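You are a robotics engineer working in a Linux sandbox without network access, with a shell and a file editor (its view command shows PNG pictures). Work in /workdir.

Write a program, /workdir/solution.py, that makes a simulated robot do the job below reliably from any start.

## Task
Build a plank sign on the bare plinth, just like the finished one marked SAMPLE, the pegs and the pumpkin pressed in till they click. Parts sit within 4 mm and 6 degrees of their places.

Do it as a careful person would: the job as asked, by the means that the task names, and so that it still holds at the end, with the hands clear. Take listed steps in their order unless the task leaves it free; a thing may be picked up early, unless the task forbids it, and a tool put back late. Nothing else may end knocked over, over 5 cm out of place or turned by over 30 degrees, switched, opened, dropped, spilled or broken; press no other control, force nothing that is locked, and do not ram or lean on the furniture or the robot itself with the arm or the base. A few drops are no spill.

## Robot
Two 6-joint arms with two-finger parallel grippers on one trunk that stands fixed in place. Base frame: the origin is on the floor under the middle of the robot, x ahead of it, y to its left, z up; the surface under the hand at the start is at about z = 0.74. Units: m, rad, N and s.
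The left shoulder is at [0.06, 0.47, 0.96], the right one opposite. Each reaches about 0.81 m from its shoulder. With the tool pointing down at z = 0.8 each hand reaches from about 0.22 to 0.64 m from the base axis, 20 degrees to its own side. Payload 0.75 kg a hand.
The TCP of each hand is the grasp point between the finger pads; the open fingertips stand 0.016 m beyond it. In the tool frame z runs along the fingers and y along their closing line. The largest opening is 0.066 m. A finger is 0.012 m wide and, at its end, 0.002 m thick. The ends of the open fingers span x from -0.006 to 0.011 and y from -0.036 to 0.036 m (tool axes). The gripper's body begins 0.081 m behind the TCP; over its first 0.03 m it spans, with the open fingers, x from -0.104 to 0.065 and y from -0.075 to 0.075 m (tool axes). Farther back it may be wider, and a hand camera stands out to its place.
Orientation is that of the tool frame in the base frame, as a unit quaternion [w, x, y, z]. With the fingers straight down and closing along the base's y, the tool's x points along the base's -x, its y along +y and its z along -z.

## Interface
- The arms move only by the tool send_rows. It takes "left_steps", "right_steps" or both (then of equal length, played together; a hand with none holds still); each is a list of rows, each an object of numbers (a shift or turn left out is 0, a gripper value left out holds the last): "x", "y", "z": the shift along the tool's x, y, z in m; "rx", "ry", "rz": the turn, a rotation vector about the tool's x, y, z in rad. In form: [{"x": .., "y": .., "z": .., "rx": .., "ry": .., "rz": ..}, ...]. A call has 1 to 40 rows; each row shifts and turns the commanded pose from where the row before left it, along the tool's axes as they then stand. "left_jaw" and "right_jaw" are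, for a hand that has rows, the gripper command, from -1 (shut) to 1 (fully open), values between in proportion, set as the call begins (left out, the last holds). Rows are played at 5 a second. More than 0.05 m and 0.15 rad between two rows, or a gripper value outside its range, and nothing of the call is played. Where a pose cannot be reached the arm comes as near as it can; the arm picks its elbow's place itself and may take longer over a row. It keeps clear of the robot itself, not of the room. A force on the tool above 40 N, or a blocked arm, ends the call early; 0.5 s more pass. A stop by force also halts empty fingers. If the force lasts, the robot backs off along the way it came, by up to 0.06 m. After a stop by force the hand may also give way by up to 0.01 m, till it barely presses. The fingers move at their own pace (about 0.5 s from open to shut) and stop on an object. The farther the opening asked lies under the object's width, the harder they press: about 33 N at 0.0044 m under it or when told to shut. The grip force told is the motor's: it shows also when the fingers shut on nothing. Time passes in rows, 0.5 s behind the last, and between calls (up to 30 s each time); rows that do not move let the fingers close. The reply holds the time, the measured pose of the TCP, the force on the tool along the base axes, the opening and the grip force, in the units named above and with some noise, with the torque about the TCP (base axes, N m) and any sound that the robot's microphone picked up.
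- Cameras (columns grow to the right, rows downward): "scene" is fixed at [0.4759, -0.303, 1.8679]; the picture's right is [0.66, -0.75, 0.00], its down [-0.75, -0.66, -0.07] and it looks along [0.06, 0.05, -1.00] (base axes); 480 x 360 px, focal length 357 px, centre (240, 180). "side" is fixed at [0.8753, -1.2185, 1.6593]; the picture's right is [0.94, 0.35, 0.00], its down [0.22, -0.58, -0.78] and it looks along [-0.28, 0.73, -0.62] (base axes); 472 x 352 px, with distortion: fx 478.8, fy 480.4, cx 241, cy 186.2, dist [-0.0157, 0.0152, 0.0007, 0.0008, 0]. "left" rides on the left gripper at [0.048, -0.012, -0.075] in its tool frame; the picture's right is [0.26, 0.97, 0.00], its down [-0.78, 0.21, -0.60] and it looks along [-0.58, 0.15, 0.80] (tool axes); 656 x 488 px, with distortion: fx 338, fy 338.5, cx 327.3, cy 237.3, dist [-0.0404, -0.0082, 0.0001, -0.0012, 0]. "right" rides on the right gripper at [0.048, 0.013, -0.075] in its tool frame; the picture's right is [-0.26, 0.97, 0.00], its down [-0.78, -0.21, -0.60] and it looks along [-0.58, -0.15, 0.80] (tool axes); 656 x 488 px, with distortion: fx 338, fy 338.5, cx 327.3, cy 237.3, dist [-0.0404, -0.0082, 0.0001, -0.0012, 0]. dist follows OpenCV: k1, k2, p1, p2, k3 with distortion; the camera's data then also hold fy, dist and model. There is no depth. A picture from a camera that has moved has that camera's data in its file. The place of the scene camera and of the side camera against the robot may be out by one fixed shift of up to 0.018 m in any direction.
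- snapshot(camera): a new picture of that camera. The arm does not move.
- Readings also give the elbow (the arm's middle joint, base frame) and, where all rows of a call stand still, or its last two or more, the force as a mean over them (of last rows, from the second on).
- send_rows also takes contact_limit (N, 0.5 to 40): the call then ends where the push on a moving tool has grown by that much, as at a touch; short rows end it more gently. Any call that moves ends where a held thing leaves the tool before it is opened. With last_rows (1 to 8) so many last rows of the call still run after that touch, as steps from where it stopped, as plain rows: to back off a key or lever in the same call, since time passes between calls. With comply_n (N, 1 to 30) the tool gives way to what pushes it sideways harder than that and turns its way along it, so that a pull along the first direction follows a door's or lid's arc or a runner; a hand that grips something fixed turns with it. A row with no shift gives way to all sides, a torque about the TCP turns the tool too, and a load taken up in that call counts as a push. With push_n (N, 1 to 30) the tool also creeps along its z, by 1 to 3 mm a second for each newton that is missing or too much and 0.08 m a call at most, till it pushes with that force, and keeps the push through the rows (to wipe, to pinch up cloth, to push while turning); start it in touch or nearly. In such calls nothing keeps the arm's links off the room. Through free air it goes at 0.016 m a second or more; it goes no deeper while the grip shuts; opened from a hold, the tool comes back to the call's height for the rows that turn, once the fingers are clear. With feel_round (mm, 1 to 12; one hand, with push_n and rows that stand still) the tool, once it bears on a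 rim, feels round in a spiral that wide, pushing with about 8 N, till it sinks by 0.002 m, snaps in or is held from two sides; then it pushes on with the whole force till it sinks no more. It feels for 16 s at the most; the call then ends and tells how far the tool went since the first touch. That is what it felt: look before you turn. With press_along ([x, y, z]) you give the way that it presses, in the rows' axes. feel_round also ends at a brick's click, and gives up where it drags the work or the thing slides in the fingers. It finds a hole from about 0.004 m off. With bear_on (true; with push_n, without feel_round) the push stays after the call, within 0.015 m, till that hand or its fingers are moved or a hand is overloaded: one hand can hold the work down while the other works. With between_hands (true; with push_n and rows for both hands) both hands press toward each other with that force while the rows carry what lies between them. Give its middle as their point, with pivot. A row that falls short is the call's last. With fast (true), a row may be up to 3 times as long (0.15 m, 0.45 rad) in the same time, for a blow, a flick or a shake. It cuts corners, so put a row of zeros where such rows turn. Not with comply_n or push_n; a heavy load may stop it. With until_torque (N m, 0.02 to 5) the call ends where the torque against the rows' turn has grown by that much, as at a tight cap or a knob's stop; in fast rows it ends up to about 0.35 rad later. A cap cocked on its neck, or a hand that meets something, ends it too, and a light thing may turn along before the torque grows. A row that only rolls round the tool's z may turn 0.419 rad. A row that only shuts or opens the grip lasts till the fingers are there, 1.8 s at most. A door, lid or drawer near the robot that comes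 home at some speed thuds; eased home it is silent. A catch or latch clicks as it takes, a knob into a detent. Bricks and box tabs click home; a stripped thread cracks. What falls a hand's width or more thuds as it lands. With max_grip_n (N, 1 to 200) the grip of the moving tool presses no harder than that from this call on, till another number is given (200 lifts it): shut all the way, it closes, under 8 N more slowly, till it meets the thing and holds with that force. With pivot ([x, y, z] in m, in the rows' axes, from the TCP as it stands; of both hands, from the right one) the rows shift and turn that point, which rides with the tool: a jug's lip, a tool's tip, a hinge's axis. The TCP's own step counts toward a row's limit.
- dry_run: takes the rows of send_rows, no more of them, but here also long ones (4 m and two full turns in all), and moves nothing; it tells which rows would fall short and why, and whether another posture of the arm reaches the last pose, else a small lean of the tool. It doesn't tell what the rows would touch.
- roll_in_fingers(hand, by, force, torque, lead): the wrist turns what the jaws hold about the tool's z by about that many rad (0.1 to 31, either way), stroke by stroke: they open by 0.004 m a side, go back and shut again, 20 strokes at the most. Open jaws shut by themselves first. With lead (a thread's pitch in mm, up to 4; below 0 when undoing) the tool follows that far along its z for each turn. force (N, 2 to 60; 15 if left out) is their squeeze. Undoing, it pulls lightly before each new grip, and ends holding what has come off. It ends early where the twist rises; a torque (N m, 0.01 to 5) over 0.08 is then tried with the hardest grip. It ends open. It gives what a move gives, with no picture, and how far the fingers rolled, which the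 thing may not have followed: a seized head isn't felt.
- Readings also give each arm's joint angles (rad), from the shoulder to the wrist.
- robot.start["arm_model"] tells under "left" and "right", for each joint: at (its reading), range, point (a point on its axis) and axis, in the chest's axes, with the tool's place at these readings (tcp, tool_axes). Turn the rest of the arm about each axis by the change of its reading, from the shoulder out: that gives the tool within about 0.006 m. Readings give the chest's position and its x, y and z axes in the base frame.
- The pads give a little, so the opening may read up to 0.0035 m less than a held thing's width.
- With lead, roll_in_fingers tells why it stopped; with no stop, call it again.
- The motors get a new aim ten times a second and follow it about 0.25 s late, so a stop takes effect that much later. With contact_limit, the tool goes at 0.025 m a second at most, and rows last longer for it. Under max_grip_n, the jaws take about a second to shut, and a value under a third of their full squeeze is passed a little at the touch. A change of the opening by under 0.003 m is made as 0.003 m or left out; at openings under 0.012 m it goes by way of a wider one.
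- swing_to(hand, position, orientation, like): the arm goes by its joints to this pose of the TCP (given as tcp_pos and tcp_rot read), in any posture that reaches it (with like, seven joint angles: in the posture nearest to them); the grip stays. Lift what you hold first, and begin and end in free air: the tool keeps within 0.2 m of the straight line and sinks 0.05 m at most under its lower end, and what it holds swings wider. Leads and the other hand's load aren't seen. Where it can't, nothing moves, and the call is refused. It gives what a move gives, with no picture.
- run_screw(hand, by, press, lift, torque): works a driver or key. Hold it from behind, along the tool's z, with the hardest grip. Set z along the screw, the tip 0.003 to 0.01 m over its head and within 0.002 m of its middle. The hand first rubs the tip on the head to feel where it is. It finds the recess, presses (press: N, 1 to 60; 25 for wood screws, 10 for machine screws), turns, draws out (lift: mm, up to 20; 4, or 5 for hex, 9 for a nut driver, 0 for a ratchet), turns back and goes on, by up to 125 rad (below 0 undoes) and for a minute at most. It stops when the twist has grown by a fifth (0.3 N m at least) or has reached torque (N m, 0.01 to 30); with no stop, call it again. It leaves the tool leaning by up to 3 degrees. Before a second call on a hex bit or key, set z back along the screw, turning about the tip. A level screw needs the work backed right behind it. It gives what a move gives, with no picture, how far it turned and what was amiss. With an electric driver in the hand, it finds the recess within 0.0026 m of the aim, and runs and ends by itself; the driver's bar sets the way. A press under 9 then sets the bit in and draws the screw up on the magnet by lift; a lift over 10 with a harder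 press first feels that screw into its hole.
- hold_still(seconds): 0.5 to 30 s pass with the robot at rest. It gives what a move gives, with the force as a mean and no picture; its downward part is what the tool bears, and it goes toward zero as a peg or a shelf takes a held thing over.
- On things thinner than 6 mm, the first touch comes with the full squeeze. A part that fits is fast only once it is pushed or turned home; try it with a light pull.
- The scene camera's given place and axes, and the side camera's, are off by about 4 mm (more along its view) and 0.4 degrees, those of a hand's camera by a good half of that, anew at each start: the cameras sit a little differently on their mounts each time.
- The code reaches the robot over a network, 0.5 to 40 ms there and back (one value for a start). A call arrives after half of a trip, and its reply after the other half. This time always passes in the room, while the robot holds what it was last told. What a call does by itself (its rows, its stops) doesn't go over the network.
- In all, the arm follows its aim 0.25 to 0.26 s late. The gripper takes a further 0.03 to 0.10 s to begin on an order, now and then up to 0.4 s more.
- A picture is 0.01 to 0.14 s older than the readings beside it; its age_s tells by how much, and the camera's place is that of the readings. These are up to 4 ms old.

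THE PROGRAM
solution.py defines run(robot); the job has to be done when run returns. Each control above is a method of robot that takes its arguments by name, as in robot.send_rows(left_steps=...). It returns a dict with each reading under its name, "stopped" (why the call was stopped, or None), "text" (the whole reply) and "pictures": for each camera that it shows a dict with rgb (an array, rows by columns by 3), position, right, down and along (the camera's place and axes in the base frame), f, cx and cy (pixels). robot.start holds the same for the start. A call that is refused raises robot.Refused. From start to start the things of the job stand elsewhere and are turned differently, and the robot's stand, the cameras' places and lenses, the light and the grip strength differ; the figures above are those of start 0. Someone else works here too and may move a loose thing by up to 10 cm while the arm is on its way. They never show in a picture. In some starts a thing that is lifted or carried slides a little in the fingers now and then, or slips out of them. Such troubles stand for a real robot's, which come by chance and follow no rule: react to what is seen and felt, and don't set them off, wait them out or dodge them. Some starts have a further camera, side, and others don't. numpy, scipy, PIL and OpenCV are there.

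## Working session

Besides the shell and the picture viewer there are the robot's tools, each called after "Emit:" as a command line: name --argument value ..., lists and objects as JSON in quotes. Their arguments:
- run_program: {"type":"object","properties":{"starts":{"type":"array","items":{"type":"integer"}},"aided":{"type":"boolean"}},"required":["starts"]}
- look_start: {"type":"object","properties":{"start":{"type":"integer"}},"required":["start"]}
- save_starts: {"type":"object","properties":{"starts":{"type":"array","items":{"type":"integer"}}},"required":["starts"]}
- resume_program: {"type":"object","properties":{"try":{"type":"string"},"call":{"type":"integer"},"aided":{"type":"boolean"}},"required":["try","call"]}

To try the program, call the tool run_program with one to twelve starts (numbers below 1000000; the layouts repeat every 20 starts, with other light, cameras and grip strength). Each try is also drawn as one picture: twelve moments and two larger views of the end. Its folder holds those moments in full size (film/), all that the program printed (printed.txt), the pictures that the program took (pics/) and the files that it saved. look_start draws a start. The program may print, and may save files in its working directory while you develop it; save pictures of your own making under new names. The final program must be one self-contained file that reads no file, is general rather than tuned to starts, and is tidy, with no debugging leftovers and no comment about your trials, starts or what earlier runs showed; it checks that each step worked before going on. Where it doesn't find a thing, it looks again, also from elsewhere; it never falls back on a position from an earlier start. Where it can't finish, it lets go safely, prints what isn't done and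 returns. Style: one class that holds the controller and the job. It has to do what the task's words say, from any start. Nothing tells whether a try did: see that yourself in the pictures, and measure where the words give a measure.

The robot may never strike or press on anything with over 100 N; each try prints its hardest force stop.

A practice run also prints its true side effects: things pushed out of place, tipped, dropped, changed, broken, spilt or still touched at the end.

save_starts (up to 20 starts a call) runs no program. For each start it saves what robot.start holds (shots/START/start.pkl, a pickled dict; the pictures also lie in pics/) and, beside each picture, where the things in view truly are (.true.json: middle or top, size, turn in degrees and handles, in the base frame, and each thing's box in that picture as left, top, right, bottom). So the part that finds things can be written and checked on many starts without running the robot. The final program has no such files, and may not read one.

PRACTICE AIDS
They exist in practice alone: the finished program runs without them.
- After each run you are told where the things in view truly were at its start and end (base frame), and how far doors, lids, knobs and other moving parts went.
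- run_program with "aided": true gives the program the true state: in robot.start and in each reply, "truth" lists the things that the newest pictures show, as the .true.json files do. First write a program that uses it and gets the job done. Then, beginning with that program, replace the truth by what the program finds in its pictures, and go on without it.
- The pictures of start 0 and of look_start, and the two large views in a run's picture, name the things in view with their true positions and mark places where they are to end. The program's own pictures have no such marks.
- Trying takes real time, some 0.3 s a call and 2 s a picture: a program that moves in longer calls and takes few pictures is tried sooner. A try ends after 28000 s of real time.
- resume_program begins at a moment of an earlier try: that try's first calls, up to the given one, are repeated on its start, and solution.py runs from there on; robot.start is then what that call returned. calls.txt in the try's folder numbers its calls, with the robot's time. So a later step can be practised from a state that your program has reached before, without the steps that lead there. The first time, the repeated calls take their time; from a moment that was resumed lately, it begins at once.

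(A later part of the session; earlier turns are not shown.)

```bash
cd /workdir; cat src/h_planning.py
```

```text
    # ------------------------------------------------------------ planning

    def task(self, thing, site=None):
        """The poses in the sign that a part may take, with the plinth where it is or at a site.

        The part begins to go in from `rise` over its goal, and is let go `sink` over it at most.
        """
        site, rise, sink = self.where(self.plinth) if site is None else site, 0.012, 0
        if thing.name == "post":
            places, rise = [SOCKETS[[post is thing for post in self.posts].index(True)]], rise + TENON
        elif thing.name == "plank":
            level = [plank is thing for plank in self.planks].index(True)
            places, depth = [plank_place(level)], POST_TOP - level * PLANK_HIGH
            rise, sink = depth + 0.016, max(0, depth - 0.05)
        elif thing.form is RAIL:
            places = [shift(0, SOCKET_Y, RAIL_Z) @ turn(np.pi * axis) for axis in (0 * X, X, Y, Z)]
        else:
            holes = [(x, SOCKET_Y, RAIL_Z + RAIL_HALF) for x in (-PEG_X, PEG_X)]
            holes = holes if thing.form is PEG else [(*PUMPKIN_AT, PLINTH_TOP)]
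            places = [shift(hole - (thing.form.tip + thing.form.depth) * Z) @ turn(roll * Z)
                      for hole in holes for roll in degrees(180, 15)[1:]]
            rise, sink = rise + thing.form.depth + 0.02 * (thing.form is PUMPKIN), -0.001 - 0.002 * (thing.form is PUMPKIN)
        taken = [(inv(self.where(self.plinth)) @ self.where(other))[:3, 3]
                 for other in self.things if other.seated and other.form is thing.form and other is not thing]
        places = [T for T in places if all(np.linalg.norm(T[:3, 3] - at) > 0.02 for at in taken)]
        return Record(goals=site @ np.array(places), rise=rise, sink=sink, extra=0.0)

    def effort(self, hand, hold, poses, rise, sink=0):
        """How awkward it is to reach tool poses, to back off from them and to rise above them."""
        at, backed, above = (strain(self.solve(hand, T)) for T in (
            shift(0, 0, sink) @ poses, shift(0, 0, sink) @ poses @ hold.back, shift(0, 0, rise) @ poses))
        return at + above / 2 + backed / 4

    def fits_in(self, hand, hold, T, rise, planes, own, spare=0.0):
        """Whether the hand has room to take or leave a thing at tool pose T, and to lift it."""
        width, everything = min(OPENING, hold.width + SPARE), np.vstack([planes, own])
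        checks = ((T, width, everything), (T @ hold.back, width, everything), (T, hold.width - 0.003, planes),
                  (shift(0, 0, rise / 2) @ T, hold.width, planes), (shift(0, 0, rise) @ T, hold.width, planes))
        return all(self.room(hand, self.solve(hand, U), near, opening, finger_planes=planes) > spare
                   for U, opening, near in checks)

    def lift_of(self, thing):
        if thing.name == "plank" and thing.parent is self.plinth:
            return TABLE + RAIL_Z + 0.01 - self.where(thing)[2, 3]
        return 0.055 if thing.form.pieces else 0.04

    def plan(self, thing, task, holds=None, start=None):
        """The best hand and grasp for moving a thing to one of a task's goals, or None."""
        start = self.where(thing) if start is None else start
        planes, lift = self.obstacles(but=[thing]), self.lift_of(thing)
        whim = 0.4 * max(0, thing.tries - 1)
        options = [(hold.costs + self.effort(hand, hold, start @ hold.ways, lift) + self.rng.uniform(0, whim), hand, hold)
                   for hand, hold in itertools.product(HANDS, holds or thing.form.grasps)]
        best, own = Record(cost=HOPELESS), planes_of([(thing.form, start)])
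        for takes, hand, hold in sorted(options, key=lambda option: option[0].min()):
            if takes.min() + np.min(task.extra) > best.cost - 0.1:
                break
            gives = self.giving(hand, hold, task)
            take = next((k for k in np.argsort(takes)[:12] if takes[k] + gives.min() < best.cost - 0.1
                         and self.fits_in(hand, hold, start @ hold.ways[k], lift, planes, own)), None)
            if take is not None:
                cost, goal = self.choose_goal(hand, thing, hold, task, planes, best.cost - takes[take])
                if goal is not None:
                    best = Record(cost=cost + takes[take], thing=thing, hand=hand, hold=hold, way=hold.ways[take],
                                  task=task, poses=[goal, shift(0, 0, task.rise) @ goal])
        return best if best.cost < HOPELESS else None

    def giving(self, hand, hold, task):
        return task.extra + self.effort(hand, hold, task.goals @ hold.T, task.rise, task.sink)

    def choose_goal(self, hand, thing, hold, task, planes, limit=HOPELESS, spare=0.0):
        """The cost and the pose of the easiest goal at which a hand with this grasp has room."""
        costs = self.giving(hand, hold, task)
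        for k in np.argsort(costs)[:25]:
            T = shift(0, 0, task.sink) @ task.goals[k]
            if costs[k] < limit and self.fits_in(hand, hold, T @ hold.T, task.rise - task.sink, planes,
                                                 planes_of([(thing.form, T)]), spare):
                return costs[k], task.goals[k]
        return np.inf, None

    @staticmethod
    def clearance(placed, form, rest, states, table=1):
        """How far a thing that rests at each (x, y, yaw) is, seen from above, from all that is placed."""
        def cell(points):
            return (points[..., :2] - MAP_CORNER) / CELL

        free = np.ones(MAP_SIZE, np.uint8) * table
        for other, T in placed:
            cv2.fillConvexPoly(free, cv2.convexHull(np.int32(cell(move(T, other.cloud)) + 0.5)), 0)
        distance = np.minimum(cv2.distanceTransform(free, cv2.DIST_L2, 5), 100) * np.float32(CELL)
        points = move(rest, form.cloud)[:, :2]
        points = points[np.unique(np.round(points / 0.02), axis=0, return_index=True)[1]]
        corners = move(rest, np.vstack([body.points for body in form.solids]))[:, :2]
        points = np.vstack([points, corners[ConvexHull(corners).vertices]]) @ (1, 1j)
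        at = np.exp(1j * states[:, 2:]) * points + states[:, :1] + 1j * states[:, 1:2]
        return sample(distance, cell(np.stack([at.real, at.imag], -1))).min(1)

    def fixed(self):
        return self.placed([self.post_rack, self.plank_rack, self.sample]) + [(PLATFORM, np.eye(4))]

    def loose(self):
        return [thing for thing in self.present() if not thing.seated and thing.parent is None
                and not among(thing, (self.post_rack, self.plank_rack, self.sample, self.plinth))]

    def ease(self, things, places, sites):
        """What it takes, obstacles apart, to bring each of some like parts to each place at each site."""
        chance = np.full((len(things), len(places), len(sites)), 1e-30)
        starts = np.array([self.where(thing) for thing in things])[:, None]
        for hand, hold in itertools.product(HANDS, things[0].form.grasps):
            takes = (hold.costs + self.effort(hand, hold, starts @ hold.ways, 0.04)).min(1)
            if takes.min() < 4:
                gives = 1.7 * strain(self.solve(hand, sites @ (np.array(places) @ hold.T)[:, None]))
                chance += np.exp(-(takes[:, None, None] + gives) / 0.3)
        return -0.3 * np.log(chance)

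    def site_costs(self, states):
        """How ill each (x, y, yaw) of the plinth suits the building."""
        sites = np.array([flat(*state) for state in states])
        posts = self.ease(self.posts, [shift(0, 0, 0.03) @ T for T in SOCKETS], sites)
        planks = self.ease(self.planks, [shift(0, SOCKET_Y, RAIL_Z + 0.012)], sites)
        beside = self.clearance(self.placed(self.planks + self.posts), BOARD, np.eye(4), states)
        posts = np.minimum(posts[0, 0] + posts[1, 1], posts[0, 1] + posts[1, 0])
        tools = sites @ np.array([pointing((*PUMPKIN_AT, 0.043), heading, 0.8) for heading in (1.2, 1.6, 2.0)])[:, None]
        front = np.min([strain(self.solve(hand, tools)) for hand in HANDS], 0)
        front += np.exp((0.24 - tools[..., 0, 3] + 0.13 * tools[..., 0, 2]) / 0.02)
        far = np.max([np.linalg.norm(states[:, :2] - arm.shoulder[:2, 3], axis=1) for arm in self.arms.values()], 0)
        return 0.4 * (posts + np.minimum(planks, 3.5).sum((0, 1)) / 2 + np.minimum(front.min(0), 3) / 1.5
                      + np.exp((0.085 - beside) / 0.02) + np.exp((far - 0.74) / 0.04))

    def plinth_way(self):
        """Poses that lead the plinth over the table to a good site, clear of racks and the sample."""
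        T = self.where(self.plinth)
        axes = [now + step * np.arange(np.ceil((low - now) / step), np.floor((high - now) / step) + 1)
                for now, step, low, high in ((T[0, 3], 0.015, 0.23, 0.8), (T[1, 3], 0.015, -0.42, 0.42))]
        axes.append(yaw_of(T) + np.radians(7.5) * np.arange(-16, 17))
        grid = np.stack(np.meshgrid(*axes, indexing="ij"), -1)
        states = grid.reshape(-1, 3)
        first = np.linalg.norm(states - (*T[:2, 3], yaw_of(T)), axis=1).argmin()
        hard = self.clearance(self.fixed(), PLINTH, np.eye(4), states)
        toll = 1 + 6 * np.exp(-hard / 0.012) + np.where(hard < min(0.009, hard[first] - 0.002), 1e3, 0)
        for thing in self.loose():
            toll += 0.6 * (self.clearance(self.placed([thing]), PLINTH, np.eye(4), states) < 0.02)
        index, moves, size = np.arange(len(states)).reshape(grid.shape[:3]), [], grid.shape[:3]
        for step in list(itertools.product((-1, 0, 1), repeat=3))[14:]:
            a, b = (index[tuple(slice(max(0, way * k), n + min(0, way * k)) for k, n in zip(step, size))].ravel()
                    for way in (1, -1))
            moves.append((a, b, np.linalg.norm(np.multiply(step, (0.015, 0.015, 0.022))) * (toll[a] + toll[b]) / 2))
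        a, b, length = map(np.concatenate, zip(*moves))
        cost, before = dijkstra(csr_matrix((length, (a, b)), (len(states),) * 2), False, first, True)
        ends = np.flatnonzero((cost < 5) & (states[:, 0] < 0.52) & (np.abs(states[:, 1]) < 0.25) & (index.ravel() % 2 == 0))
        ends = np.r_[first, ends]
        cost = cost[ends] + self.site_costs(states[ends]) + 0.3 * np.exp(-hard[ends] / 0.012) + 0.25 * (ends != first)
        way = [ends[cost.argmin()]]
        while way[-1] != first:
            way.append(before[way[-1]])
        way = states[way[::-1]]
        way[1:-1] = (way[:-2] + way[1:-1] + way[2:]) / 3
        return [flat(*state) for state in way]

    def plan_drag(self, way):
        """The hand and grasp that take the plinth farthest along its way, or None."""
        options, planes = [], self.obstacles(but=[self.plinth])
        for hand, hold in itertools.product(HANDS, PLINTH.grasps):
            for T, cost in zip(hold.ways, hold.costs):
                efforts = self.effort(hand, hold, np.array(way) @ T, 0.0)
                count = np.argmin(np.r_[efforts < 4, False])
                if count > 1:
                    options.append((cost + efforts[:count].max() / 2, count, hand, hold, T))

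        def worth(option):
            return option[0] + 3 * (1 - option[1] / len(way)) + (option[1] < len(way))

        best = None
        for cost, count, hand, hold, T in sorted(options, key=worth)[:60]:
            if best and worth((cost, count)) >= worth(best):
                break
            if self.fits_in(hand, hold, way[0] @ T, 0.0, planes, planes_of([(PLINTH, way[0])])):
                clear = [self.room(hand, self.solve(hand, U @ T), planes, hold.width + SPARE) > 0.003 for U in way[:count]]
                option = cost, np.argmin(clear + [False]), hand, hold, T
                if option[1] > 1 and (best is None or worth(option) < worth(best)):
                    best = option
        return best and Record(thing=self.plinth, poses=way[1:best[1]], hand=best[2], hold=best[3], way=best[4])

    def plan_rack(self):
        """A short pull on the plank rack, by one of its planks, if that brings a far plank within reach; or None."""
        rack, *racked = self.family(self.plank_rack)
        T = self.where(rack)
        steps = np.array([0 * X] + [far * turn(way * Z)[:3, 0] for way in degrees(180, 15) for far in (0.025, RACK_PULL)])
        starts = np.array([[shift(step) @ self.where(plank) for plank in racked] for step in steps])[:, :, None]
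        costs = np.min([(hold.costs + self.effort(hand, hold, starts @ hold.ways, 0.04)).min(2)
                        for hand, hold in itertools.product(HANDS, PLANK.grasps)], 0).max(1)
        others = self.placed(self.present(but=[rack] + racked)) + [(PLATFORM, np.eye(4))]
        room = self.clearance(others, PLANK_RACK, np.eye(4), (*T[:2, 3], yaw_of(T)) + steps)
        best = np.where(room > min(0.01, room[0] - 0.002), costs, np.inf).argmin()
        if costs[0] < FAR_PLANK or costs[best] > costs[0] - 0.4:
            return None
        plank = max(racked, key=lambda plank: self.middle(plank) @ steps[best])
        return self.plan(plank, Record(goals=shift(steps[best]) @ self.where(plank)[None], rise=0, sink=0, extra=0.0))

    def onward(self, thing, places, site):
        """What it would take to set a part in from each of some like places, with the plinth at a site."""
        costs, task, options = np.full(len(places), BLOCKED), self.task(thing, site), []
        planes = self.obstacles(but=self.loose() + [thing, self.plinth])
        for hand, hold in itertools.product(HANDS, thing.form.grasps):
            ways = [T for T in [hold.T, turn(np.pi * Z) @ hold.T][:1 + bool(thing.form.pieces)] if (places[0] @ T)[2, 2] < -0.6]
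            give = self.giving(hand, hold, task).min() if ways else np.inf
            if give < 4:
                takes = hold.costs.min() + np.min([self.effort(hand, hold, places @ T, self.lift_of(thing)) for T in ways], 0)
                options.append((give, takes, hand, hold))
        for give, takes, hand, hold in sorted(options, key=lambda option: option[0] + option[1].min()):
            if (give + takes < np.minimum(costs, costs.min() + 2) - 0.3).any():
                costs = np.minimum(costs, takes + self.choose_goal(hand, thing, hold, task, planes, 4)[0])
        return costs

    def parking(self, thing, way, rest=None, sink=0):
        """The task of laying a part at a free place, off the plinth's way, from where it can go into the sign."""
        rest = thing.form.rests[0] if rest is None else rest
        states = np.array(list(itertools.product(np.arange(0.24, 0.66, 0.03), np.arange(-0.66, 0.67, 0.03), degrees(180, 30)[1:])))
        others = self.placed([other for other in self.loose() if other is not thing]) + [(PLINTH, T) for T in way]
        room = self.clearance(self.fixed() + others, thing.form, rest, states, self.table)
        tall = self.clearance([(BOARD, way[-1])] + self.placed([post for post in self.posts if not post.seated]),
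                              thing.form, rest, states)
        keep = np.argsort(-np.minimum(room / 0.022, tall / 0.06))[:max(100, np.sum((room > 0.022) & (tall > 0.06)))]
        places = np.array([flat(*state) @ rest for state in states[keep]])
        extra = self.onward(thing, places, way[-1]) + 2 * np.exp(-room[keep] / 0.025) + 4 * np.exp(-tall[keep] / 0.05)
        extra += np.linalg.norm(places[:, :2, 3] - self.where(thing)[:2, 3], axis=1)
        twins = [np.eye(4)] + [turn(np.pi * X)] * (thing.form is RAIL)
        return Record(goals=np.vstack([places @ twin for twin in twins]), rise=0.04, sink=sink, extra=np.tile(extra, len(twins)))
```

```bash
cd /workdir; cat src/b_shapes.py; sed -n 1,60p src/a_geometry.py
```

```text
# ---------------------------------------------------------------- shapes

FACES = 14
# Tints against the table's, as warmth, lack of green and lightness (see tints).
DARK, TAN, CREAM = (0.74, 0.02, -0.18), (0.8, -0.16, -0.03), (0.3, -0.05, 0.12)
SHADE, ORANGE = (0.55, 0.0, -0.62), (1.45, 0.06, -0.12)


def solid(points, colour=None):
    """A convex body: its corners and its planes, padded to a fixed count."""
    points = np.asarray(points, float)
    planes = np.unique(np.round(ConvexHull(points).equations, 6) + 0.0, axis=0)
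    planes = np.vstack([planes, np.tile([0, 0, 0, -9.0], (FACES - len(planes), 1))])
    return Record(points=points, planes=planes, colour=colour)


def box(xs, ys, zs, colour=None):
    return solid(list(itertools.product(xs, ys, zs)), colour)


def block(half_x, half_y, low, high, colour=None, x=0, y=0):
    return box((x - half_x, x + half_x), (y - half_y, y + half_y), (low, high), colour)


def drum(radius, low, high, colour):
    return solid([(x, y, z) for x, y in circle(radius * 0.92, 0, 0, 8) for z in (low, high)], colour)


def oblong(half_x, half_y, x=0, y=0):
    return [(x + i * half_x, y + j * half_y) for i, j in ((-1, -1), (1, -1), (1, 1), (-1, 1))]


def circle(radius, x, y, sides=10):
    radius /= np.cos(np.pi / sides)
    steps = np.arange(sides) * 2 * np.pi / sides
    return list(zip(x + radius * np.cos(steps), y + radius * np.sin(steps)))


def rim(outline, z, facing=Z):
    """Edges, as (start, end, normal, normal), round an opening in a level face."""
    return [((*a, z), (*b, z), facing, facing) for a, b in zip(outline, outline[1:] + outline[:1])]


def prism(outline, low, high):
    pairs = list(zip(outline, outline[1:] + outline[:1]))
    sides = [unit([b[1] - a[1], a[0] - b[0], 0]) for a, b in pairs]
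    edges = []
    for i, (a, b) in enumerate(pairs):
        edges += [((*a, high), (*b, high), Z, sides[i]), ((*a, low), (*b, low), -Z, sides[i]),
                  ((*a, low), (*a, high), sides[i - 1], sides[i])]
    return edges


def skin(body, spacing):
    """Points all over a body's surface."""
    found = [body.points]
    for a, b, c in body.points[ConvexHull(body.points).simplices]:
        n = int(max(np.linalg.norm([b - a, c - a, c - b], axis=1)) / spacing * 2) + 1
        i, j = np.triu_indices(n + 1)
        found.append(a + np.outer(i, b - a) / n + np.outer(j - i, c - a) / n)
    found = np.vstack(found)
    first = np.unique(np.round(found / spacing), axis=0, return_index=True)[1]
    return found[np.union1d(first, np.arange(len(body.points)))]


def shape(solids, edges=(), pieces=(), spacing=0.012):
    """What a thing looks like: its sharp edges, or the round pieces it is made of."""
    beads = []
    for number, (a, b, first, second) in enumerate(np.array(edges, float)):
        count = int(np.linalg.norm(b - a) / 0.0015) + 1
        beads += [(*(a + (b - a) * (k + 0.5) / count), *(b - a) / count, *first, *second, number)
                  for k in range(count)]
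    return Record(solids=solids, beads=np.array(beads), pieces=pieces, roll=0 * ROLL, rests=[np.eye(4)],
                  planes=np.array([body.planes for body in solids]),
                  cloud=np.vstack([skin(body, spacing) for body in solids]))


def knob(radius, half_height, shaft, stem, colour):
    """A pumpkin head on a pointed shaft, about the head's middle; seated, the head stays a little proud."""
    tip = -half_height - shaft
    arc, around = np.linspace(-np.pi / 2, np.pi / 2, 11), np.arange(28) * np.pi / 14
    head = zip(radius * (0.47 + 0.53 * np.cos(arc)), half_height * np.sin(arc))
    pin = zip([0.0011, 0.00265, 0.00265], [tip, tip + 0.007, 0])
    pieces = [np.array([(r * np.cos(a), r * np.sin(a), z) for r, z in line for a in around]) for line in (head, pin)]
    solids = [drum(radius, -half_height, half_height, colour), drum(0.00265, tip, -half_height, TAN),
              drum(0.002, half_height, half_height + stem, SHADE)]
    made = shape(solids, pieces=pieces)
    made.radius, made.tip, made.half_height, made.roll = radius, tip, half_height, ROLL
    made.depth = shaft - 0.0012
    made.rests = [shift(0, 0, radius * 0.93) @ turn(-tilt * Y) for tilt in (1.47, 1)] + [shift(0, 0, -tip)]
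    return made


PLINTH_TOP, SOCKET_X, SOCKET_Y, SOCKET_HALF = 0.026, 0.1, 0.022, 0.0095
POST_TOP, POST_HALF, TENON, TENON_HALF = 0.181, 0.013, 0.022, 0.009
PLANK_HALF, PLANK_HIGH, PLANKS = 0.095, 0.036, 5
RAIL_HALF, PEG_X, POST_HOLE, PUMPKIN_AT = 0.008, 0.104, -0.004, (0.085, -0.026)
RAIL_Z = PLINTH_TOP + POST_TOP + RAIL_HALF
MOUTH = [(0.013, -0.0072), (0.004, -0.0072), (0.004, 0.0072), (0.013, 0.0072)]

PLINTH = shape([block(0.135, 0.05, 0, PLINTH_TOP, DARK)]
               + [block(0.006, 0.006, 0.024, 0.025, SHADE, x, SOCKET_Y) for x in (-SOCKET_X, SOCKET_X)],
               prism(oblong(0.135, 0.05), 0, PLINTH_TOP) + rim(circle(0.0032, *PUMPKIN_AT), PLINTH_TOP)
               + [edge for x in (-SOCKET_X, SOCKET_X)
                  for edge in rim(oblong(SOCKET_HALF, SOCKET_HALF, x, SOCKET_Y), PLINTH_TOP)])
PLAIN_POST = shape([block(POST_HALF, POST_HALF, 0, POST_TOP, DARK), block(TENON_HALF, TENON_HALF, -TENON, 0, TAN)],
                   prism(oblong(POST_HALF, POST_HALF), 0, POST_TOP))
POST = shape(PLAIN_POST.solids,
             prism(oblong(POST_HALF, POST_HALF), 0, POST_TOP)
             + prism(oblong(TENON_HALF, TENON_HALF), -TENON, -0.001)[1::3]
             + prism(oblong(TENON_HALF, TENON_HALF), -TENON, -0.001)[2::3]
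             + rim(MOUTH, POST_TOP)[:3] + rim(circle(0.0032, POST_HOLE, 0), POST_TOP)
             + [((POST_HALF, y, 0), (POST_HALF, y, POST_TOP - 0.007), X, X) for y in (-0.0046, 0.0046)])
PLANK = shape([block(PLANK_HALF, 0.004, 0, PLANK_HIGH)],
              prism(oblong(PLANK_HALF, 0.004), 0, PLANK_HIGH))
RAIL = shape([block(0.125, 0.016, -RAIL_HALF, RAIL_HALF, DARK)],
             prism(oblong(0.125, 0.016), -RAIL_HALF, RAIL_HALF)
             + [edge for x in (-PEG_X, PEG_X) for up in (-1, 1)
                for edge in rim(circle(0.00375, x, 0), up * RAIL_HALF, up * Z)])
PEG = knob(0.0157, 0.0107, 0.0338, 0.007, CREAM)
PUMPKIN = knob(0.0227, 0.0155, 0.021, 0.01, ORANGE)
PLANK_RACK = shape([block(0.105, 0.12, 0, 0.013, TAN)], prism(oblong(0.105, 0.12), 0, 0.013))
PLANK_SLOTS = [shift(0, 0.052 * (k - 2), 0.006) for k in range(PLANKS)]
POST_RACK = shape([block(0.1, 0.08, 0, 0.036, TAN)],
                  prism(oblong(0.1, 0.08), 0, 0.036)
                  + [edge for x in (-0.07, 0, 0.07) for edge in rim(circle(0.0035, x, -0.05), 0.036)])
SOCKETS = [shift(-SOCKET_X, SOCKET_Y, PLINTH_TOP), shift(SOCKET_X, SOCKET_Y, PLINTH_TOP) @ turn(np.pi * Z)]
POST_SLOTS = [shift(x, 0.05, 0.036) for x in (-0.045, 0.045)]
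SAMPLE = shape([block(0.135, 0.05, 0, PLINTH_TOP, DARK),
                block(0.125, 0.016, RAIL_Z - RAIL_HALF, RAIL_Z + RAIL_HALF, DARK, y=SOCKET_Y),
                block(0.088, 0.004, PLINTH_TOP, RAIL_Z, y=SOCKET_Y),
                block(0.019, 0.019, PLINTH_TOP, 0.065, ORANGE, *PUMPKIN_AT)]
               + [block(POST_HALF, POST_HALF, PLINTH_TOP, RAIL_Z, DARK, x, SOCKET_Y)
                  for x in (-SOCKET_X, SOCKET_X)]
               + [block(0.013, 0.013, RAIL_Z + RAIL_HALF, 0.248, CREAM, x, SOCKET_Y) for x in (-PEG_X, PEG_X)],
               prism(oblong(0.135, 0.05), 0, PLINTH_TOP)
               + prism(oblong(0.125, 0.016, y=SOCKET_Y), RAIL_Z - RAIL_HALF, RAIL_Z + RAIL_HALF)
               + [edge for x in (-SOCKET_X, SOCKET_X) for edge in
                  prism(oblong(POST_HALF, POST_HALF, x, SOCKET_Y), PLINTH_TOP, RAIL_Z - RAIL_HALF)[2::3]])


def plank_place(level):
    return shift(0, SOCKET_Y, PLINTH_TOP + level * PLANK_HIGH)


def grounded(form, T):
    """A pose lowered or raised till the shape touches the ground."""
    return shift(0, 0, -move(T, form.cloud)[:, 2].min()) @ T


for bar, over in ((PLAIN_POST, Y), (POST, Y), (PLANK, X), (RAIL, X)):
    bar.rests = [grounded(bar, turn(angle * over)) for angle in (0, np.pi / 2)]
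FACE_UP, FACE_DOWN = (Record(**{**vars(PLANK), "rests": [grounded(PLANK, turn(angle * X))]})
                      for angle in (-np.pi / 2, np.pi / 2))

OPENING, SPARE = 0.066, 0.014
FINGER = shape([solid([(x, y, 0.016) for x in (-0.003, 0.0105) for y in (0, 0.0025)]
                      + [(x, y, -0.045) for x in (-0.031, 0.023) for y in (0, 0.029)]),
                box((-0.031, 0.023), (0, 0.035), (-0.08, -0.045))], spacing=0.005)
PALM = shape([box((-0.037, 0.027), (-0.075, 0.075), (-0.098, -0.076)),
              box((0.03, 0.066), (-0.026, 0.026), (-0.1, -0.073)),
              box((-0.115, -0.037), (-0.027, 0.027), (-0.14, -0.095)),
              box((-0.037, 0.035), (-0.036, 0.036), (-0.225, -0.098))], spacing=0.01)
LOWER_LINK = shape([box((-FOREARM - 0.03, 0.025), (-0.036, 0.036), (-0.036, 0.036))])
UPPER_LINK = shape([box((-0.07, 0.03), (-0.045, 0.045), (-0.12, UPPER_ARM + 0.03))])
PLATFORM = shape([box((-0.4, 0.19), (-0.9, 0.9), (0.7, 0.84))], spacing=1)
ROOM = shape([box((-0.4, 1.5), (-1.2, 1.2), (0.5, TABLE))] + PLATFORM.solids, spacing=1)
BOARD = shape([block(SOCKET_X + POST_HALF, POST_HALF, 0, RAIL_Z, y=SOCKET_Y)], spacing=0.02)
MIRROR = np.diag([1.0, -1, 1, 1])


def planes_of(placed):
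    """The planes, in the base frame, of shapes given with their poses."""
    return np.vstack([form.planes @ inv(T) for form, T in placed])


def heights(points, planes):
    """How far each point lies over each plane of each body."""
    rows = np.float32(planes.reshape(-1, 4))
    return (np.float32(points) @ rows[:, :3].T + rows[:, 3]).reshape(len(points), -1, FACES)


def gap(form, T, planes):
    """How near a shape comes to any of the bodies, up to 0.1 m."""
    points = move(T, form.cloud)
    middle = (points.min(0) + points.max(0)) / 2
    near = heights(middle[None], planes)[0].max(1) < np.linalg.norm(np.ptp(points, axis=0)) / 2 + 0.06
    return min(0.1, heights(points, planes[near]).max(2).min()) if near.any() else 0.1


def grasp(point, closing, approach, tilt, depth, width, cost):
    """A tool pose that pinches a point, depth behind the fingertips, tilted about the closing line.

    Its ways are the tool poses, each with a cost, from which shutting the fingers leads to it.
    """
    axes = turn(tilt * closing)[:3, :3] @ np.c_[np.cross(closing, approach), closing, approach]
    pinch = np.array([0.0035, 0, 0.016 - depth])
    T = pose(axes, point) @ shift(-pinch)
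    return Record(T=T, pinch=pinch, width=width, ways=T[None], costs=np.array([cost]))


def degrees(limit, step):
    return np.radians(np.arange(-limit, limit + 1, step))


def grasps(form):
    """The ways to take hold of a thing, in its own frame."""
    both, found = (1, -1), []
    if form.pieces:
        for tilt, depth in itertools.product(degrees(140, 10), (0.0105, 0.008, 0.0055)):
            found.append(grasp(0.002 * abs(np.sin(tilt)) * Z, Y, -Z, tilt, depth, 2 * form.radius,
                               0.9 * abs(tilt) + 0.15 * (tilt < 0) + 1.25 - 120 * depth))
    elif form is POST:
        for closing, tilt, height in itertools.product((Y, -Y, X, -X), degrees(90, 15), (0.166, 0.125, 0.085)):
            found.append(grasp(height * Z, closing, -Z, tilt, 0.016, 2 * POST_HALF, 0.3 * abs(closing[0]) + 4 * height))
    elif form is PLANK:
        for side, tilt, x in itertools.product(both, degrees(30, 10), (0, -0.015, 0.015, -0.03, 0.03)):
            found.append(grasp((x, 0, 0.026), side * Y, -Z, tilt, 0.01, 0.008, 1.5 * abs(tilt) + 20 * abs(x)))
    elif form is FACE_UP or form is FACE_DOWN:
        for side, tilt, x in itertools.product(both, degrees(50, 10), (0, -0.03, 0.03)):
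            found.append(grasp((x, 0, PLANK_HIGH / 2), side * Z, -form.rests[0][2, :3], tilt,
                               (0.0012 - 0.0068 * abs(np.sin(tilt))) / np.cos(tilt), PLANK_HIGH, abs(tilt) + 10 * abs(x)))
    elif form is RAIL:
        for side, up, tilt, x in itertools.product(both, both, degrees(45, 15), (0, -0.03, 0.03, -0.08, 0.08)):
            for closing, approach, width in ((Y, Z, 0.032), (Z, Y, 0.016)):
                found.append(grasp((x, 0, 0), side * closing, up * approach, tilt, 0.0035 - 0.004 * abs(tilt), width,
                                   0.7 * abs(tilt) + 500 * x * x))
    elif form is PLINTH:
        for end, side, tilt in itertools.product(both, both, degrees(40, 10)):
            for closing, wall in ((end * X, 0.135 - SOCKET_X - SOCKET_HALF), (Y, 0.05 - SOCKET_Y - SOCKET_HALF)):
                point = np.array([end * SOCKET_X, SOCKET_Y, PLINTH_TOP - 0.002]) + closing * (SOCKET_HALF + wall / 2)
                found.append(grasp(point, side * closing, -Z, tilt, 0.005 - 0.005 * abs(tilt), wall, abs(tilt)))
    skews = degrees(0 if form is POST else 32, 4)
    leans = np.clip(skews, -0.2, 0.2) * (form is PLANK)
    for hold in found:
        points = move(inv(hold.T), form.cloud)
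        hold.back = shift(0, 0, min(-0.04, points[np.abs(points[:, 0]) < 0.025, 2].min() - 0.022))
        if form.pieces:
            hold.ways = np.array([turn(roll * Z) @ hold.T for roll in degrees(180, 10)[1:]])
        else:
            hold.ways = np.array([turn(lean * hold.T[:3, 0]) @ hold.T @ turn((skew - lean) * X, hold.pinch)
                                  for skew, lean in zip(skews, leans)])
            hold.costs = hold.costs + 4 * np.abs(skews)
    return found


def rough_grasps(form, T):
    """Ways to take a peg or the pumpkin at T from above, good enough to lay it down elsewhere."""
    found, tilts = [], np.radians([-30, -15, 0, 15, 30, 40, 46, 50, 54])
    for heading, tilt, depth in itertools.product(degrees(180, 10)[1:], tilts, (0.009, 0.005, 0.001)):
        axes = pointing(0 * Z, heading, tilt)[:3, :3]
        _, closing, approach = axes.T @ T[:3, :3]
        if abs(closing[2]) < 0.83:
            found.append(grasp(0 * Z, closing, approach, 0, depth * form.radius / PEG.radius, 2 * form.radius,
                               3 * closing[2] ** 2 + abs(tilt) / 2 + 1.2 - 120 * depth))
            found[-1].back = shift(axes[2] * (0.022 + 1.3 * form.radius))
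    return found


for graspable in (PEG, PUMPKIN, POST, PLANK, FACE_UP, FACE_DOWN, RAIL, PLINTH):
    graspable.grasps = grasps(graspable)
PLAIN_POST.grasps = POST.grasps
"""Builds the plank sign on the bare plinth with two soft arms and their cameras.

A Kalman filter holds the poses of all things and the errors of arms and cameras;
every picture updates it by fitting the things' edges. A small planner picks grasps,
viewpoints and paths from that estimate, and each step is checked before the next.
"""
import itertools
import re
from types import SimpleNamespace as Record

import cv2
import numpy as np
from scipy.optimize import linear_sum_assignment
from scipy.sparse import csr_matrix
from scipy.sparse.csgraph import dijkstra
from scipy.spatial import ConvexHull
from scipy.spatial.transform import Rotation

X, Y, Z = np.eye(3)
HANDS = ("left", "right")
OTHER = {"left": "right", "right": "left"}
TABLE = 0.74
CELL, MAP_CORNER, MAP_SIZE = 0.004, (0, -0.8), (400, 260)
SLACK = np.array([0.0005] * 3 + [0.002] * 3)
NUDGE = np.array([0.01, 0.01, 0, 0, 0, 0.08])
PLAY = np.array([0.002, 0.002, 0.002, 0.02, 0.02, 0.03])
LEAN = np.array([0.003, 0.001, 0.0005, 0.18, 0.005, 0.005])
SLIP = np.array([0.003, 0.0003, 0.003, 0.005, 0.06, 0.005])
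SLIDE = np.array([0.008, 0.0005, 0.008, 0.01, 0.2, 0.01])
ROLL = np.array([0, 0, 0, 0.06, 0, 0.06])
TUMBLE = np.array([0.004, 0.004, 0.005, 0.2, 0.2, 0.2])
RACK_PULL, FAR_PLANK = 0.038, 3.6
GOOD_FIT, FAIR_FIT, ROUGH, BLOCKED, HOPELESS = 0.7, 0.6, 0.0005, 8.0, 20


class Trouble(Exception):
    """A step didn't work."""


class Blocked(Trouble):
    """A step can't work as things stand."""


def among(thing, things):
    return any(thing is other for other in things)


# ---------------------------------------------------------------- rigid motions

def unit(v):
    v = np.asarray(v, float)
    return v / np.maximum(np.linalg.norm(v, axis=-1, keepdims=True), 1e-12)


def wrap(angle):
    return (angle + np.pi) % (2 * np.pi) - np.pi


def pose(axes=None, place=(0, 0, 0)):
    T = np.eye(4)
```

```bash
cd /workdir; sed -n 60,190p src/a_geometry.py; grep -n "def tints" -A32 src/c_pictures.py; cat dev/dbg.py dev/x2.py dev/t7.py
```

```text
    T = np.eye(4)
    T[:3, 3] = place
    if axes is not None:
        T[:3, :3] = axes
    return T


def shift(*place):
    return pose(None, np.ravel(place))


def turn(vector, about=(0, 0, 0)):
    R = cv2.Rodrigues(np.asarray(vector, float))[0]
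    return pose(R, about - R @ about)


def flat(x, y, yaw, z=TABLE):
    return shift(x, y, z) @ turn(yaw * Z)


def yaw_of(T):
    return np.arctan2(T[1, 0], T[0, 0])


def inv(T):
    return pose(T[:3, :3].T, -T[:3, :3].T @ T[:3, 3])


def move(T, points):
    return np.asarray(points) @ T[:3, :3].T + T[:3, 3]


def twist(v):
    return shift(v[:3]) @ turn(v[3:])


def untwist(T):
    return np.r_[T[:3, 3], Rotation.from_matrix(T[:3, :3]).as_rotvec()]


def between(A, B, part):
    return A @ twist(untwist(inv(A) @ B) * part)


def swing(a, b):
    """The shortest turn, as a rotation vector, from direction a to direction b."""
    axis = np.cross(a, b)
    return unit(axis) * np.arctan2(np.linalg.norm(axis), a @ b)


def adjoint(T):
    R, (x, y, z) = T[:3, :3], T[:3, 3]
    A = np.zeros((6, 6))
    A[:3, :3] = A[3:, 3:] = R
    A[:3, 3:] = np.array([[0, -z, y], [z, 0, -x], [-y, x, 0]]) @ R
    return A


# ---------------------------------------------------------------- arm kinematics

UPPER_ARM, CRANK, FOREARM, WRIST = np.hypot(0.3, 0.06), np.arctan2(0.06, 0.3), 0.3, 0.1997
FLANGE = turn(np.pi / 2 * Y) @ shift(0, 0, WRIST)
LOWEST = np.array([-2.6, -1.5, 0.42, -2.9, 0.22, -2.95])
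HIGHEST = np.array([2.6, 1.23, 2.7, 2.9, 2.0, 2.95])
STIFFNESS = np.array([180, 170, 290, 70, 110, 25])


def links(q):
    """The frames behind each joint, and the tool's, from the shoulder."""
    waist = turn(q[0] * Z)
    upper = waist @ turn((q[1] + CRANK) * Y)
    fore = upper @ shift(0, 0, UPPER_ARM) @ turn((q[2] - CRANK - np.pi / 2) * Y)
    roll = fore @ shift(FOREARM, 0, 0) @ turn(q[3] * X)
    pitch = roll @ turn(q[4] * Y)
    spin = pitch @ turn(q[5] * X)
    return np.array([waist, upper, fore, roll, pitch, spin, spin @ FLANGE])


def screws(frames):
    """The twist about the origin that each joint makes, one column a joint."""
    axes = frames[np.arange(6), :3, [2, 1, 1, 0, 1, 0]]
    return np.vstack([np.cross(frames[:6, :3, 3], axes).T, axes.T])


def angles(T):
    """Joint angles, elbow up, for tool poses from the shoulder; the arm straight if too far."""
    x, y, z = np.moveaxis(T[..., :3, 3] - T[..., :3, 2] * WRIST, -1, 0)
    cosine = (x * x + y * y + z * z - UPPER_ARM ** 2 - FOREARM ** 2) / (2 * UPPER_ARM * FOREARM)
    bend, waist = np.arccos(np.clip(cosine, -1, 1)), np.arctan2(y, x)
    lean = np.arctan2(np.hypot(x, y), z) - np.arctan2(FOREARM * np.sin(bend), UPPER_ARM + FOREARM * np.cos(bend))
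    c, s, up, out = np.cos(waist), np.sin(waist), np.cos(lean + bend), np.sin(lean + bend)
    fore = np.stack([c * out, s * out, up, -s, c, 0 * c, -c * up, -s * up, out], -1)
    M = fore.reshape(fore.shape[:-1] + (3, 3)) @ T[..., :3, :3]
    return np.stack([waist, lean - CRANK, bend + CRANK, np.arctan2(M[..., 1, 2], -M[..., 2, 2]),
                     np.arccos(np.clip(M[..., 0, 2], -1, 1)), np.arctan2(M[..., 0, 1], -M[..., 0, 0])], -1)


def strain(q):
    """How awkward postures are: infinite beyond the joints' limits, small well within them."""
    room = np.minimum(q - LOWEST, HIGHEST - q)
    return np.where((room > 0).all(-1), np.exp(-np.maximum(room, 0) / 0.17) @ (1, 1, 2, 1, 1, 1), np.inf)


def friction(q):
    """How far from each joint its aim has to lie to bear the arm, and within what band of that it sticks."""
    load = 23 * np.sin(q[1] + CRANK) + 13 * np.sin(q[1] + q[2]) + 2
    return np.array([[0, 1.5 - load, -5, 0, 0, 0], [2.5, 4.5 + 0.58 * abs(load), 8, 2, 2, 0]]) / 1000


def pointing(place, heading, tilt=0.0, roll=0.0):
    """A tool pose with the fingers down, then tilted toward the heading, then rolled."""
    return shift(place) @ turn(heading * Z) @ turn((np.pi - tilt) * Y) @ turn(roll * Z)


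def spaced(path, pace):
    """The postures after the first, filled in so that each is one row from the one before."""
    found = []
    for a, b in zip(path, path[1:]):
        count = 1
        while True:
            steps = [a + (b - a) * k / count for k in range(count + 1)]
            tools = np.array([links(q)[6] for q in steps])
            shifts = np.linalg.norm(np.diff(tools[:, :3, 3], axis=0), axis=1)
            turns = np.linalg.norm(np.diff(tools[:, :3, :3], axis=0), axis=(1, 2)) / np.sqrt(2)
            excess = max(shifts.max() / 0.04, turns.max() / 0.12, np.abs(b - a).max() / count / 0.15) / pace
            if excess <= 1:
                break
            count = max(count + 1, int(count * excess))
        found += steps[1:]
    return found

4:def tints(rgb):
5-    r, g, b = np.moveaxis(np.log(rgb + 12), -1, 0)
6-    return np.stack([r - b, r + b - 2 * g, (r + g + b) * 0.35 / 3], -1)
7-
8-
9-def likeness(tint, colour):
10-    """How much of this colour, from 0 to 1, is mixed with the table's."""
11-    colour = np.float32(colour)
12-    part = tint @ colour / (colour @ colour)
13-    rest = tint - np.clip(part, 0, 1.25)[..., None] * colour
14-    return np.clip(part, 0, 1) * np.exp(-(rest ** 2).sum(-1) / (0.02 + 0.05 * (colour @ colour)))
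15-
16-
17-def camera_pose(picture):
18-    u, _, vt = np.linalg.svd(np.array([picture["right"], picture["down"], picture["along"]]).T)
19-    return pose(u @ vt, picture["position"])
20-
21-
22-def project(lens, points):
23-    """Pixels of points given in the camera's frame."""
24-    depth = np.maximum(points[..., 2], 1e-3)
25-    x, y = points[..., 0] / depth, points[..., 1] / depth
26-    k1, k2, p1, p2, k3 = lens.get("dist", (0, 0, 0, 0, 0))
27-    r = np.minimum(x * x + y * y, 2.0)
28-    gain = 1 + r * (k1 + r * (k2 + r * k3))
29-    return np.stack([lens["cx"] + lens["f"] * (x * gain + 2 * p1 * x * y + p2 * (r + 2 * x * x)),
30-                     lens["cy"] + lens.get("fy", lens["f"]) * (y * gain + p1 * (r + 2 * y * y) + 2 * p2 * x * y)], -1)
31-
32-
33-def in_picture(lens, points):
34-    pixels, (rows, columns) = project(lens, points), lens["rgb"].shape[:2]
35-    return (points[..., 2] > 0.02) & (pixels > 4).all(-1) & (pixels < (columns - 5, rows - 5)).all(-1)
36-


# ================================================================ development only
import time as _time, pickle as _pickle, io as _io, traceback as _tb, os as _os
np.set_printoptions(precision=3, suppress=True, linewidth=200)
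_FORMS = {k: v for k, v in list(globals().items()) if isinstance(v, Record) and hasattr(v, 'cloud')}
_LOG = []


def L(*a):
    _LOG.append(' '.join(('%.3f' % x) if isinstance(x, (float, np.floating)) else str(x) for x in a))


class _P(_pickle.Pickler):
    def persistent_id(self, o):
        if isinstance(o, Record):
            return next((k for k, v in _FORMS.items() if v is o), None)


class _U(_pickle.Unpickler):
    def persistent_load(self, k):
        return _FORMS[k]


class Spy:
    def __init__(s, robot):
        s.r, s.start, s.Refused, s.n, s.truth, s.t = robot, robot.start, robot.Refused, 0, {}, 0

    def __getattr__(s, name):
        def call(**k):
            s.n += 1
            r = getattr(s.r, name)(**k)
            s.t = r.get('time_s', s.t)
            if r.get('truth'): s.truth = r['truth']
            if r.get('stopped'): L('   STOP', s.n, r['stopped'])
            if r.get('heard'): L('   HEARD', s.n, r['heard'])
            return r
        return call


def mm(v): return np.round(np.asarray(v) * 1e3, 1)
def err(A, B):
    d = untwist(inv(A) @ B); return '%s mm %s deg' % (mm(d[:3]), np.round(np.degrees(d[3:]), 1))


class Debug(SignBuilder):
    def __init__(self, robot, state=None):
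        if state is None:
            super().__init__(Spy(robot))
        else:
            self.robot = Spy(robot); d = _U(open(state, 'rb')).load(); self.robot.n = d.pop('_n'); vars(self).update(d)
            self.take_in(robot.start)
            for a in self.arms.values():
                for k, v in dict(bias=np.zeros(6), give=np.zeros(6), gain=.9).items(): vars(a).setdefault(k, v)

    def save(self, name):
        d = {k: v for k, v in vars(self).items() if k not in ('robot', 'last')}; d['trouble'] = None; d['_n'] = self.robot.n
        d['reading'] = {k: v for k, v in d['reading'].items() if k != 'pictures'}
        with open('ck_%03d_%s.pkl' % (self.robot.n, name), 'wb') as f: _P(f).dump(d)

    def draw(self, view, things=None):
        im = np.uint8(view.rgb)[..., ::-1].copy(); m = self.outline(view, things or self.present(), spacing=6)
        if m is not None:
            o, p = find_edges(view.rgb, m.pixels, m.normals, 3); ok = ((p > 0) & (abs(o) < (.9 + 1.2 * m.slop)[:, None])).any(1)
            for u, k in zip(m.pixels, ok): cv2.circle(im, tuple((u + .5).astype(int)), 1, (0, 255, 0) if k else (0, 0, 255), -1)
        cv2.imwrite('v%03d_%s.jpg' % (self.robot.n, view.camera), im)

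    def study(self, view):
        C = self.eye(view)[0]
        if view.camera != 'scene' and KEEP: self.save('pre'); _pickle.dump((view.camera, view.lens), open('pic_%03d.pkl' % self.robot.n, 'wb'))
        super().study(view)
        d = untwist(inv(C) @ self.eye(view)[0])
        L('  see', self.robot.n, view.camera, 'd %.1fmm %.1fdeg' % (np.linalg.norm(d[:3]) * 1e3, np.degrees(np.linalg.norm(d[3:]))),
          'ok:', sum(t.fits is True for t in self.present()), 'bad:', [t.name for t in self.present() if t.fits is False])
        self.draw(view)
        return view


    def attempt(self, step, *things):
        r = super().attempt(step, *things)
        if not r and self.trouble is not getattr(self, 'last', 0):
            self.last = self.trouble; TROUBLES.append('%d:%s' % (self.robot.n, str(self.trouble)[:70]))
            L('!!', self.robot.n, self.trouble, '@', '>'.join(f.name for f in _tb.extract_tb(self.trouble.__traceback__) if f.name not in ('f', 'attempt')))
        return r

    def state(self, hand):
        a = self.arms[hand]
        return 'F', np.round(self.reading[hand + '_force']).astype(int), 'lead', np.round(mm(a.sent - a.q - friction(a.q)[0] - a.bias)).astype(int), 'w %.1f' % (a.width * 1e3)

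    def guide(self, thing, poses, step=0.004, force=0, point=(0, 0, 0), **k):
        r = super().guide(thing, poses, step, force, point, **k)
        R = self.where(self.plinth)[:3, :3]
        L('  guide', self.robot.n, 'f', force, 'miss', mm(self.miss(thing, poses[-1], point) @ R),
          'rot', np.round(np.degrees(untwist(self.where(thing) @ inv(poses[-1]))[3:] @ R), 1), *self.state(thing.parent))
        if FILM and force < 5 and thing.name in ("plank", "rail"): self.draw(self.snap(OTHER[thing.parent]))
        return r

    def settle(self, hand, T, *a, **k):
        n = self.robot.n; r = super().settle(hand, T, *a, **k)
        L('  settle', self.robot.n, 'tries', self.robot.n - n, 'left %.1f' % (r * 1e3))
        return r

    def jaws(self, hand, width):
        super().jaws(hand, width)
        if width == 0: L('  shut', self.robot.n, 'w %.1f' % (self.arms[hand].width * 1e3), 'grip', self.reading[hand + '_gripper_force'])

    def watch(self, thing, partners, points, goal, within):
        before = thing.value
        try: super().watch(thing, partners, points, goal, within)
        finally: L('  watch', self.robot.n, 'in hand', err(before, thing.value), 'scatter', [float(mm(self.scatter(self.drift(thing, p, x)[:2]))) for p, x in zip(partners, points)])

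    def take_hold(self, plan):
        h = plan.hold
        L('  hold', plan.hand, 'cost %.1f' % getattr(plan, 'cost', 0), 'at', mm(move(h.T, h.pinch)), 'z', np.round(h.T[:3, 2], 2), 'y', np.round(h.T[:3, 1], 2), 'skew %.0f' % np.degrees(np.arcsin(abs((self.where(plan.thing) @ plan.way)[2, 1]))))
        super().take_hold(plan)
        if FILM: self.draw(self.snap(plan.hand))

    def mount(self, thing):
        L('> mount', thing.name, '@%d t=%.0f' % (self.robot.n, self.robot.t)); self.save('mount_' + thing.name)
        super().mount(thing)
        self.true_sign([thing])

    def true_sign(self, things=None):
        T = self.robot.truth; T = T.get('things', []) if isinstance(T, dict) else T
        P = [t for t in T if 'bare' in t['name']]
        for thing in things or []:
            L('  est', thing.name, thing.fits, err(self.nearest_goal(thing), self.where(thing)))
        if P:
            P = flat(*P[0]['centre'][:2], np.radians(P[0]['yaw']))
            for t in T:
                c = move(inv(P), t['centre'])
                if abs(c[0]) < .14 and abs(c[1]) < .06 and 'bare' not in t['name'] and (things is None or min(np.linalg.norm(self.middle(x) - t['centre']) for x in things) < .025):
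                    L('  true', t['name'], np.round(mm(c)), round(np.degrees(wrap(np.radians(t['yaw']) - yaw_of(P)))), t['tilt'])

    def nearest_goal(self, thing):
        W = self.where(thing)
        return min(self.task(thing).goals, key=lambda G: np.linalg.norm((G - W) * (.05, .05, .05, 1)))


KEEP = FILM = False
TROUBLES = []


def traced(name, show=None):
    def f(self, *a, **k):
        t0, n0 = _time.process_time(), self.robot.n
        names = [getattr(x, 'name', x) for x in a if isinstance(x, str) or hasattr(x, 'name')]
        L('>', name, *names, '@%d t=%.0f' % (n0, self.robot.t))
        if name in CHECKPOINTS: self.save(name)
        try:
            r = getattr(SignBuilder, name)(self, *a, **k)
        except Exception as e:
            L('!', name, repr(e)); raise
        if show: L('<', name, show(self, r, *a), 'cpu %.1f' % (_time.process_time() - t0))
        return r
    if hasattr(SignBuilder, name): setattr(Debug, name, f)


CHECKPOINTS = ('drag', 'draw_near')
for _n in ('survey', 'search', 'sort_planks', 'find_groove', 'draw_near', 'draw_rack', 'drag', 'park', 'pick', 'recover', 'release'):
    traced(_n)
traced('find', lambda s, r, v, t, *a: (r, s.where(t)[:3, 3], round(np.degrees(yaw_of(s.where(t))))))
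traced('orient'); traced('at_home', lambda s, r, t: r)
traced('fit_part', lambda s, r, v, t, *a: (r, s.where(t)[:3, 3], s.where(t)[:3, 2]))


def guarded(robot, body, state=None):
    t0 = _time.time(); b = Debug(robot, state)
    try:
        body(b)
    except Exception:
        L(' > '.join(f.name for f in _tb.extract_tb(__import__('sys').exc_info()[2])[2:]), _tb.format_exc().split('\n')[-4:]); print(_tb.format_exc().split('\n')[-2][:200])
    b.save('end'); print(TROUBLES[:12])
    print('calls', b.robot.n, 'sim %.0f real %.0f cpu %.0f' % (b.robot.t, _time.time() - t0, _time.process_time()))
    open('log.txt', 'w').write('\n'.join(_LOG) + '\n')

FILM = False
def run(robot):
    guarded(robot, lambda b: b.run())
from ck import *
def raw_for(run,k):
    vf=[f for f in glob.glob(f'/workdir/runs/{run}/v%03d_*.jpg'%k) if 'scene' not in f][0]; cam=vf[:-4].split('_')[-1]
    raws=sorted(glob.glob(f'/workdir/runs/{run}/pics/*{cam}.png')); raws=[r for r in raws if k-2<=int(r.split('/')[-1].split('_')[0])<=k*1.7+12]
    im=cv2.imread(vf)[::8,::8].astype(int)
    return cam,load(min(raws,key=lambda r:np.abs(cv2.imread(r)[::8,::8]-im).mean()))
if __name__=='__main__':
  ims=[]
  for run in sys.argv[1:]:
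    f=sorted(glob.glob(f'/workdir/runs/{run}/ck_*draw_near*'))[0]; n=int(f.split('ck_')[1][:3]); lines=open(f'/workdir/runs/{run}/log.txt').read().split('\n')
    k=0
    for i,l in enumerate(lines):
        if l.startswith('> fit_knob') and int(l.split('@')[1].split()[0])<=n and 'True' in lines[i+1]:
            b=ck(run+'/'+f.split('/')[-1]); t=([b.pumpkin]+b.pegs)[k]; k+=1
            vs=[b.view_of(*raw_for(run,int(x.split()[1]))) for x in lines[i-2:i] if x.startswith('  see')]
            old=b.where(t); sp=b.spots_near(t,.042); t.known=False
            for o in ([b.pumpkin]+b.pegs)[k:]: o.known=False
            t0=time.time(); r=b.fit_knob(vs,t,sp)
            print(run,t.name,r,old[:3,3],old[:3,2],'->',b.where(t)[:3,3],b.where(t)[:3,2],'%.1f'%(time.time()-t0))
            for v in vs:
                c=project(v.lens,move(inv(b.eye(v)[0]),b.where(t)[:3,3])); ims.append(cv2.getRectSubPix(draw(b,v,[t],2),(220,220),tuple(map(float,2*c))))
  ims+=[ims[0]*0]*(-len(ims)%6); cv2.imwrite('/workdir/dev/a.png',np.vstack([np.hstack(ims[k:k+6]) for k in range(0,len(ims),6)]))
```

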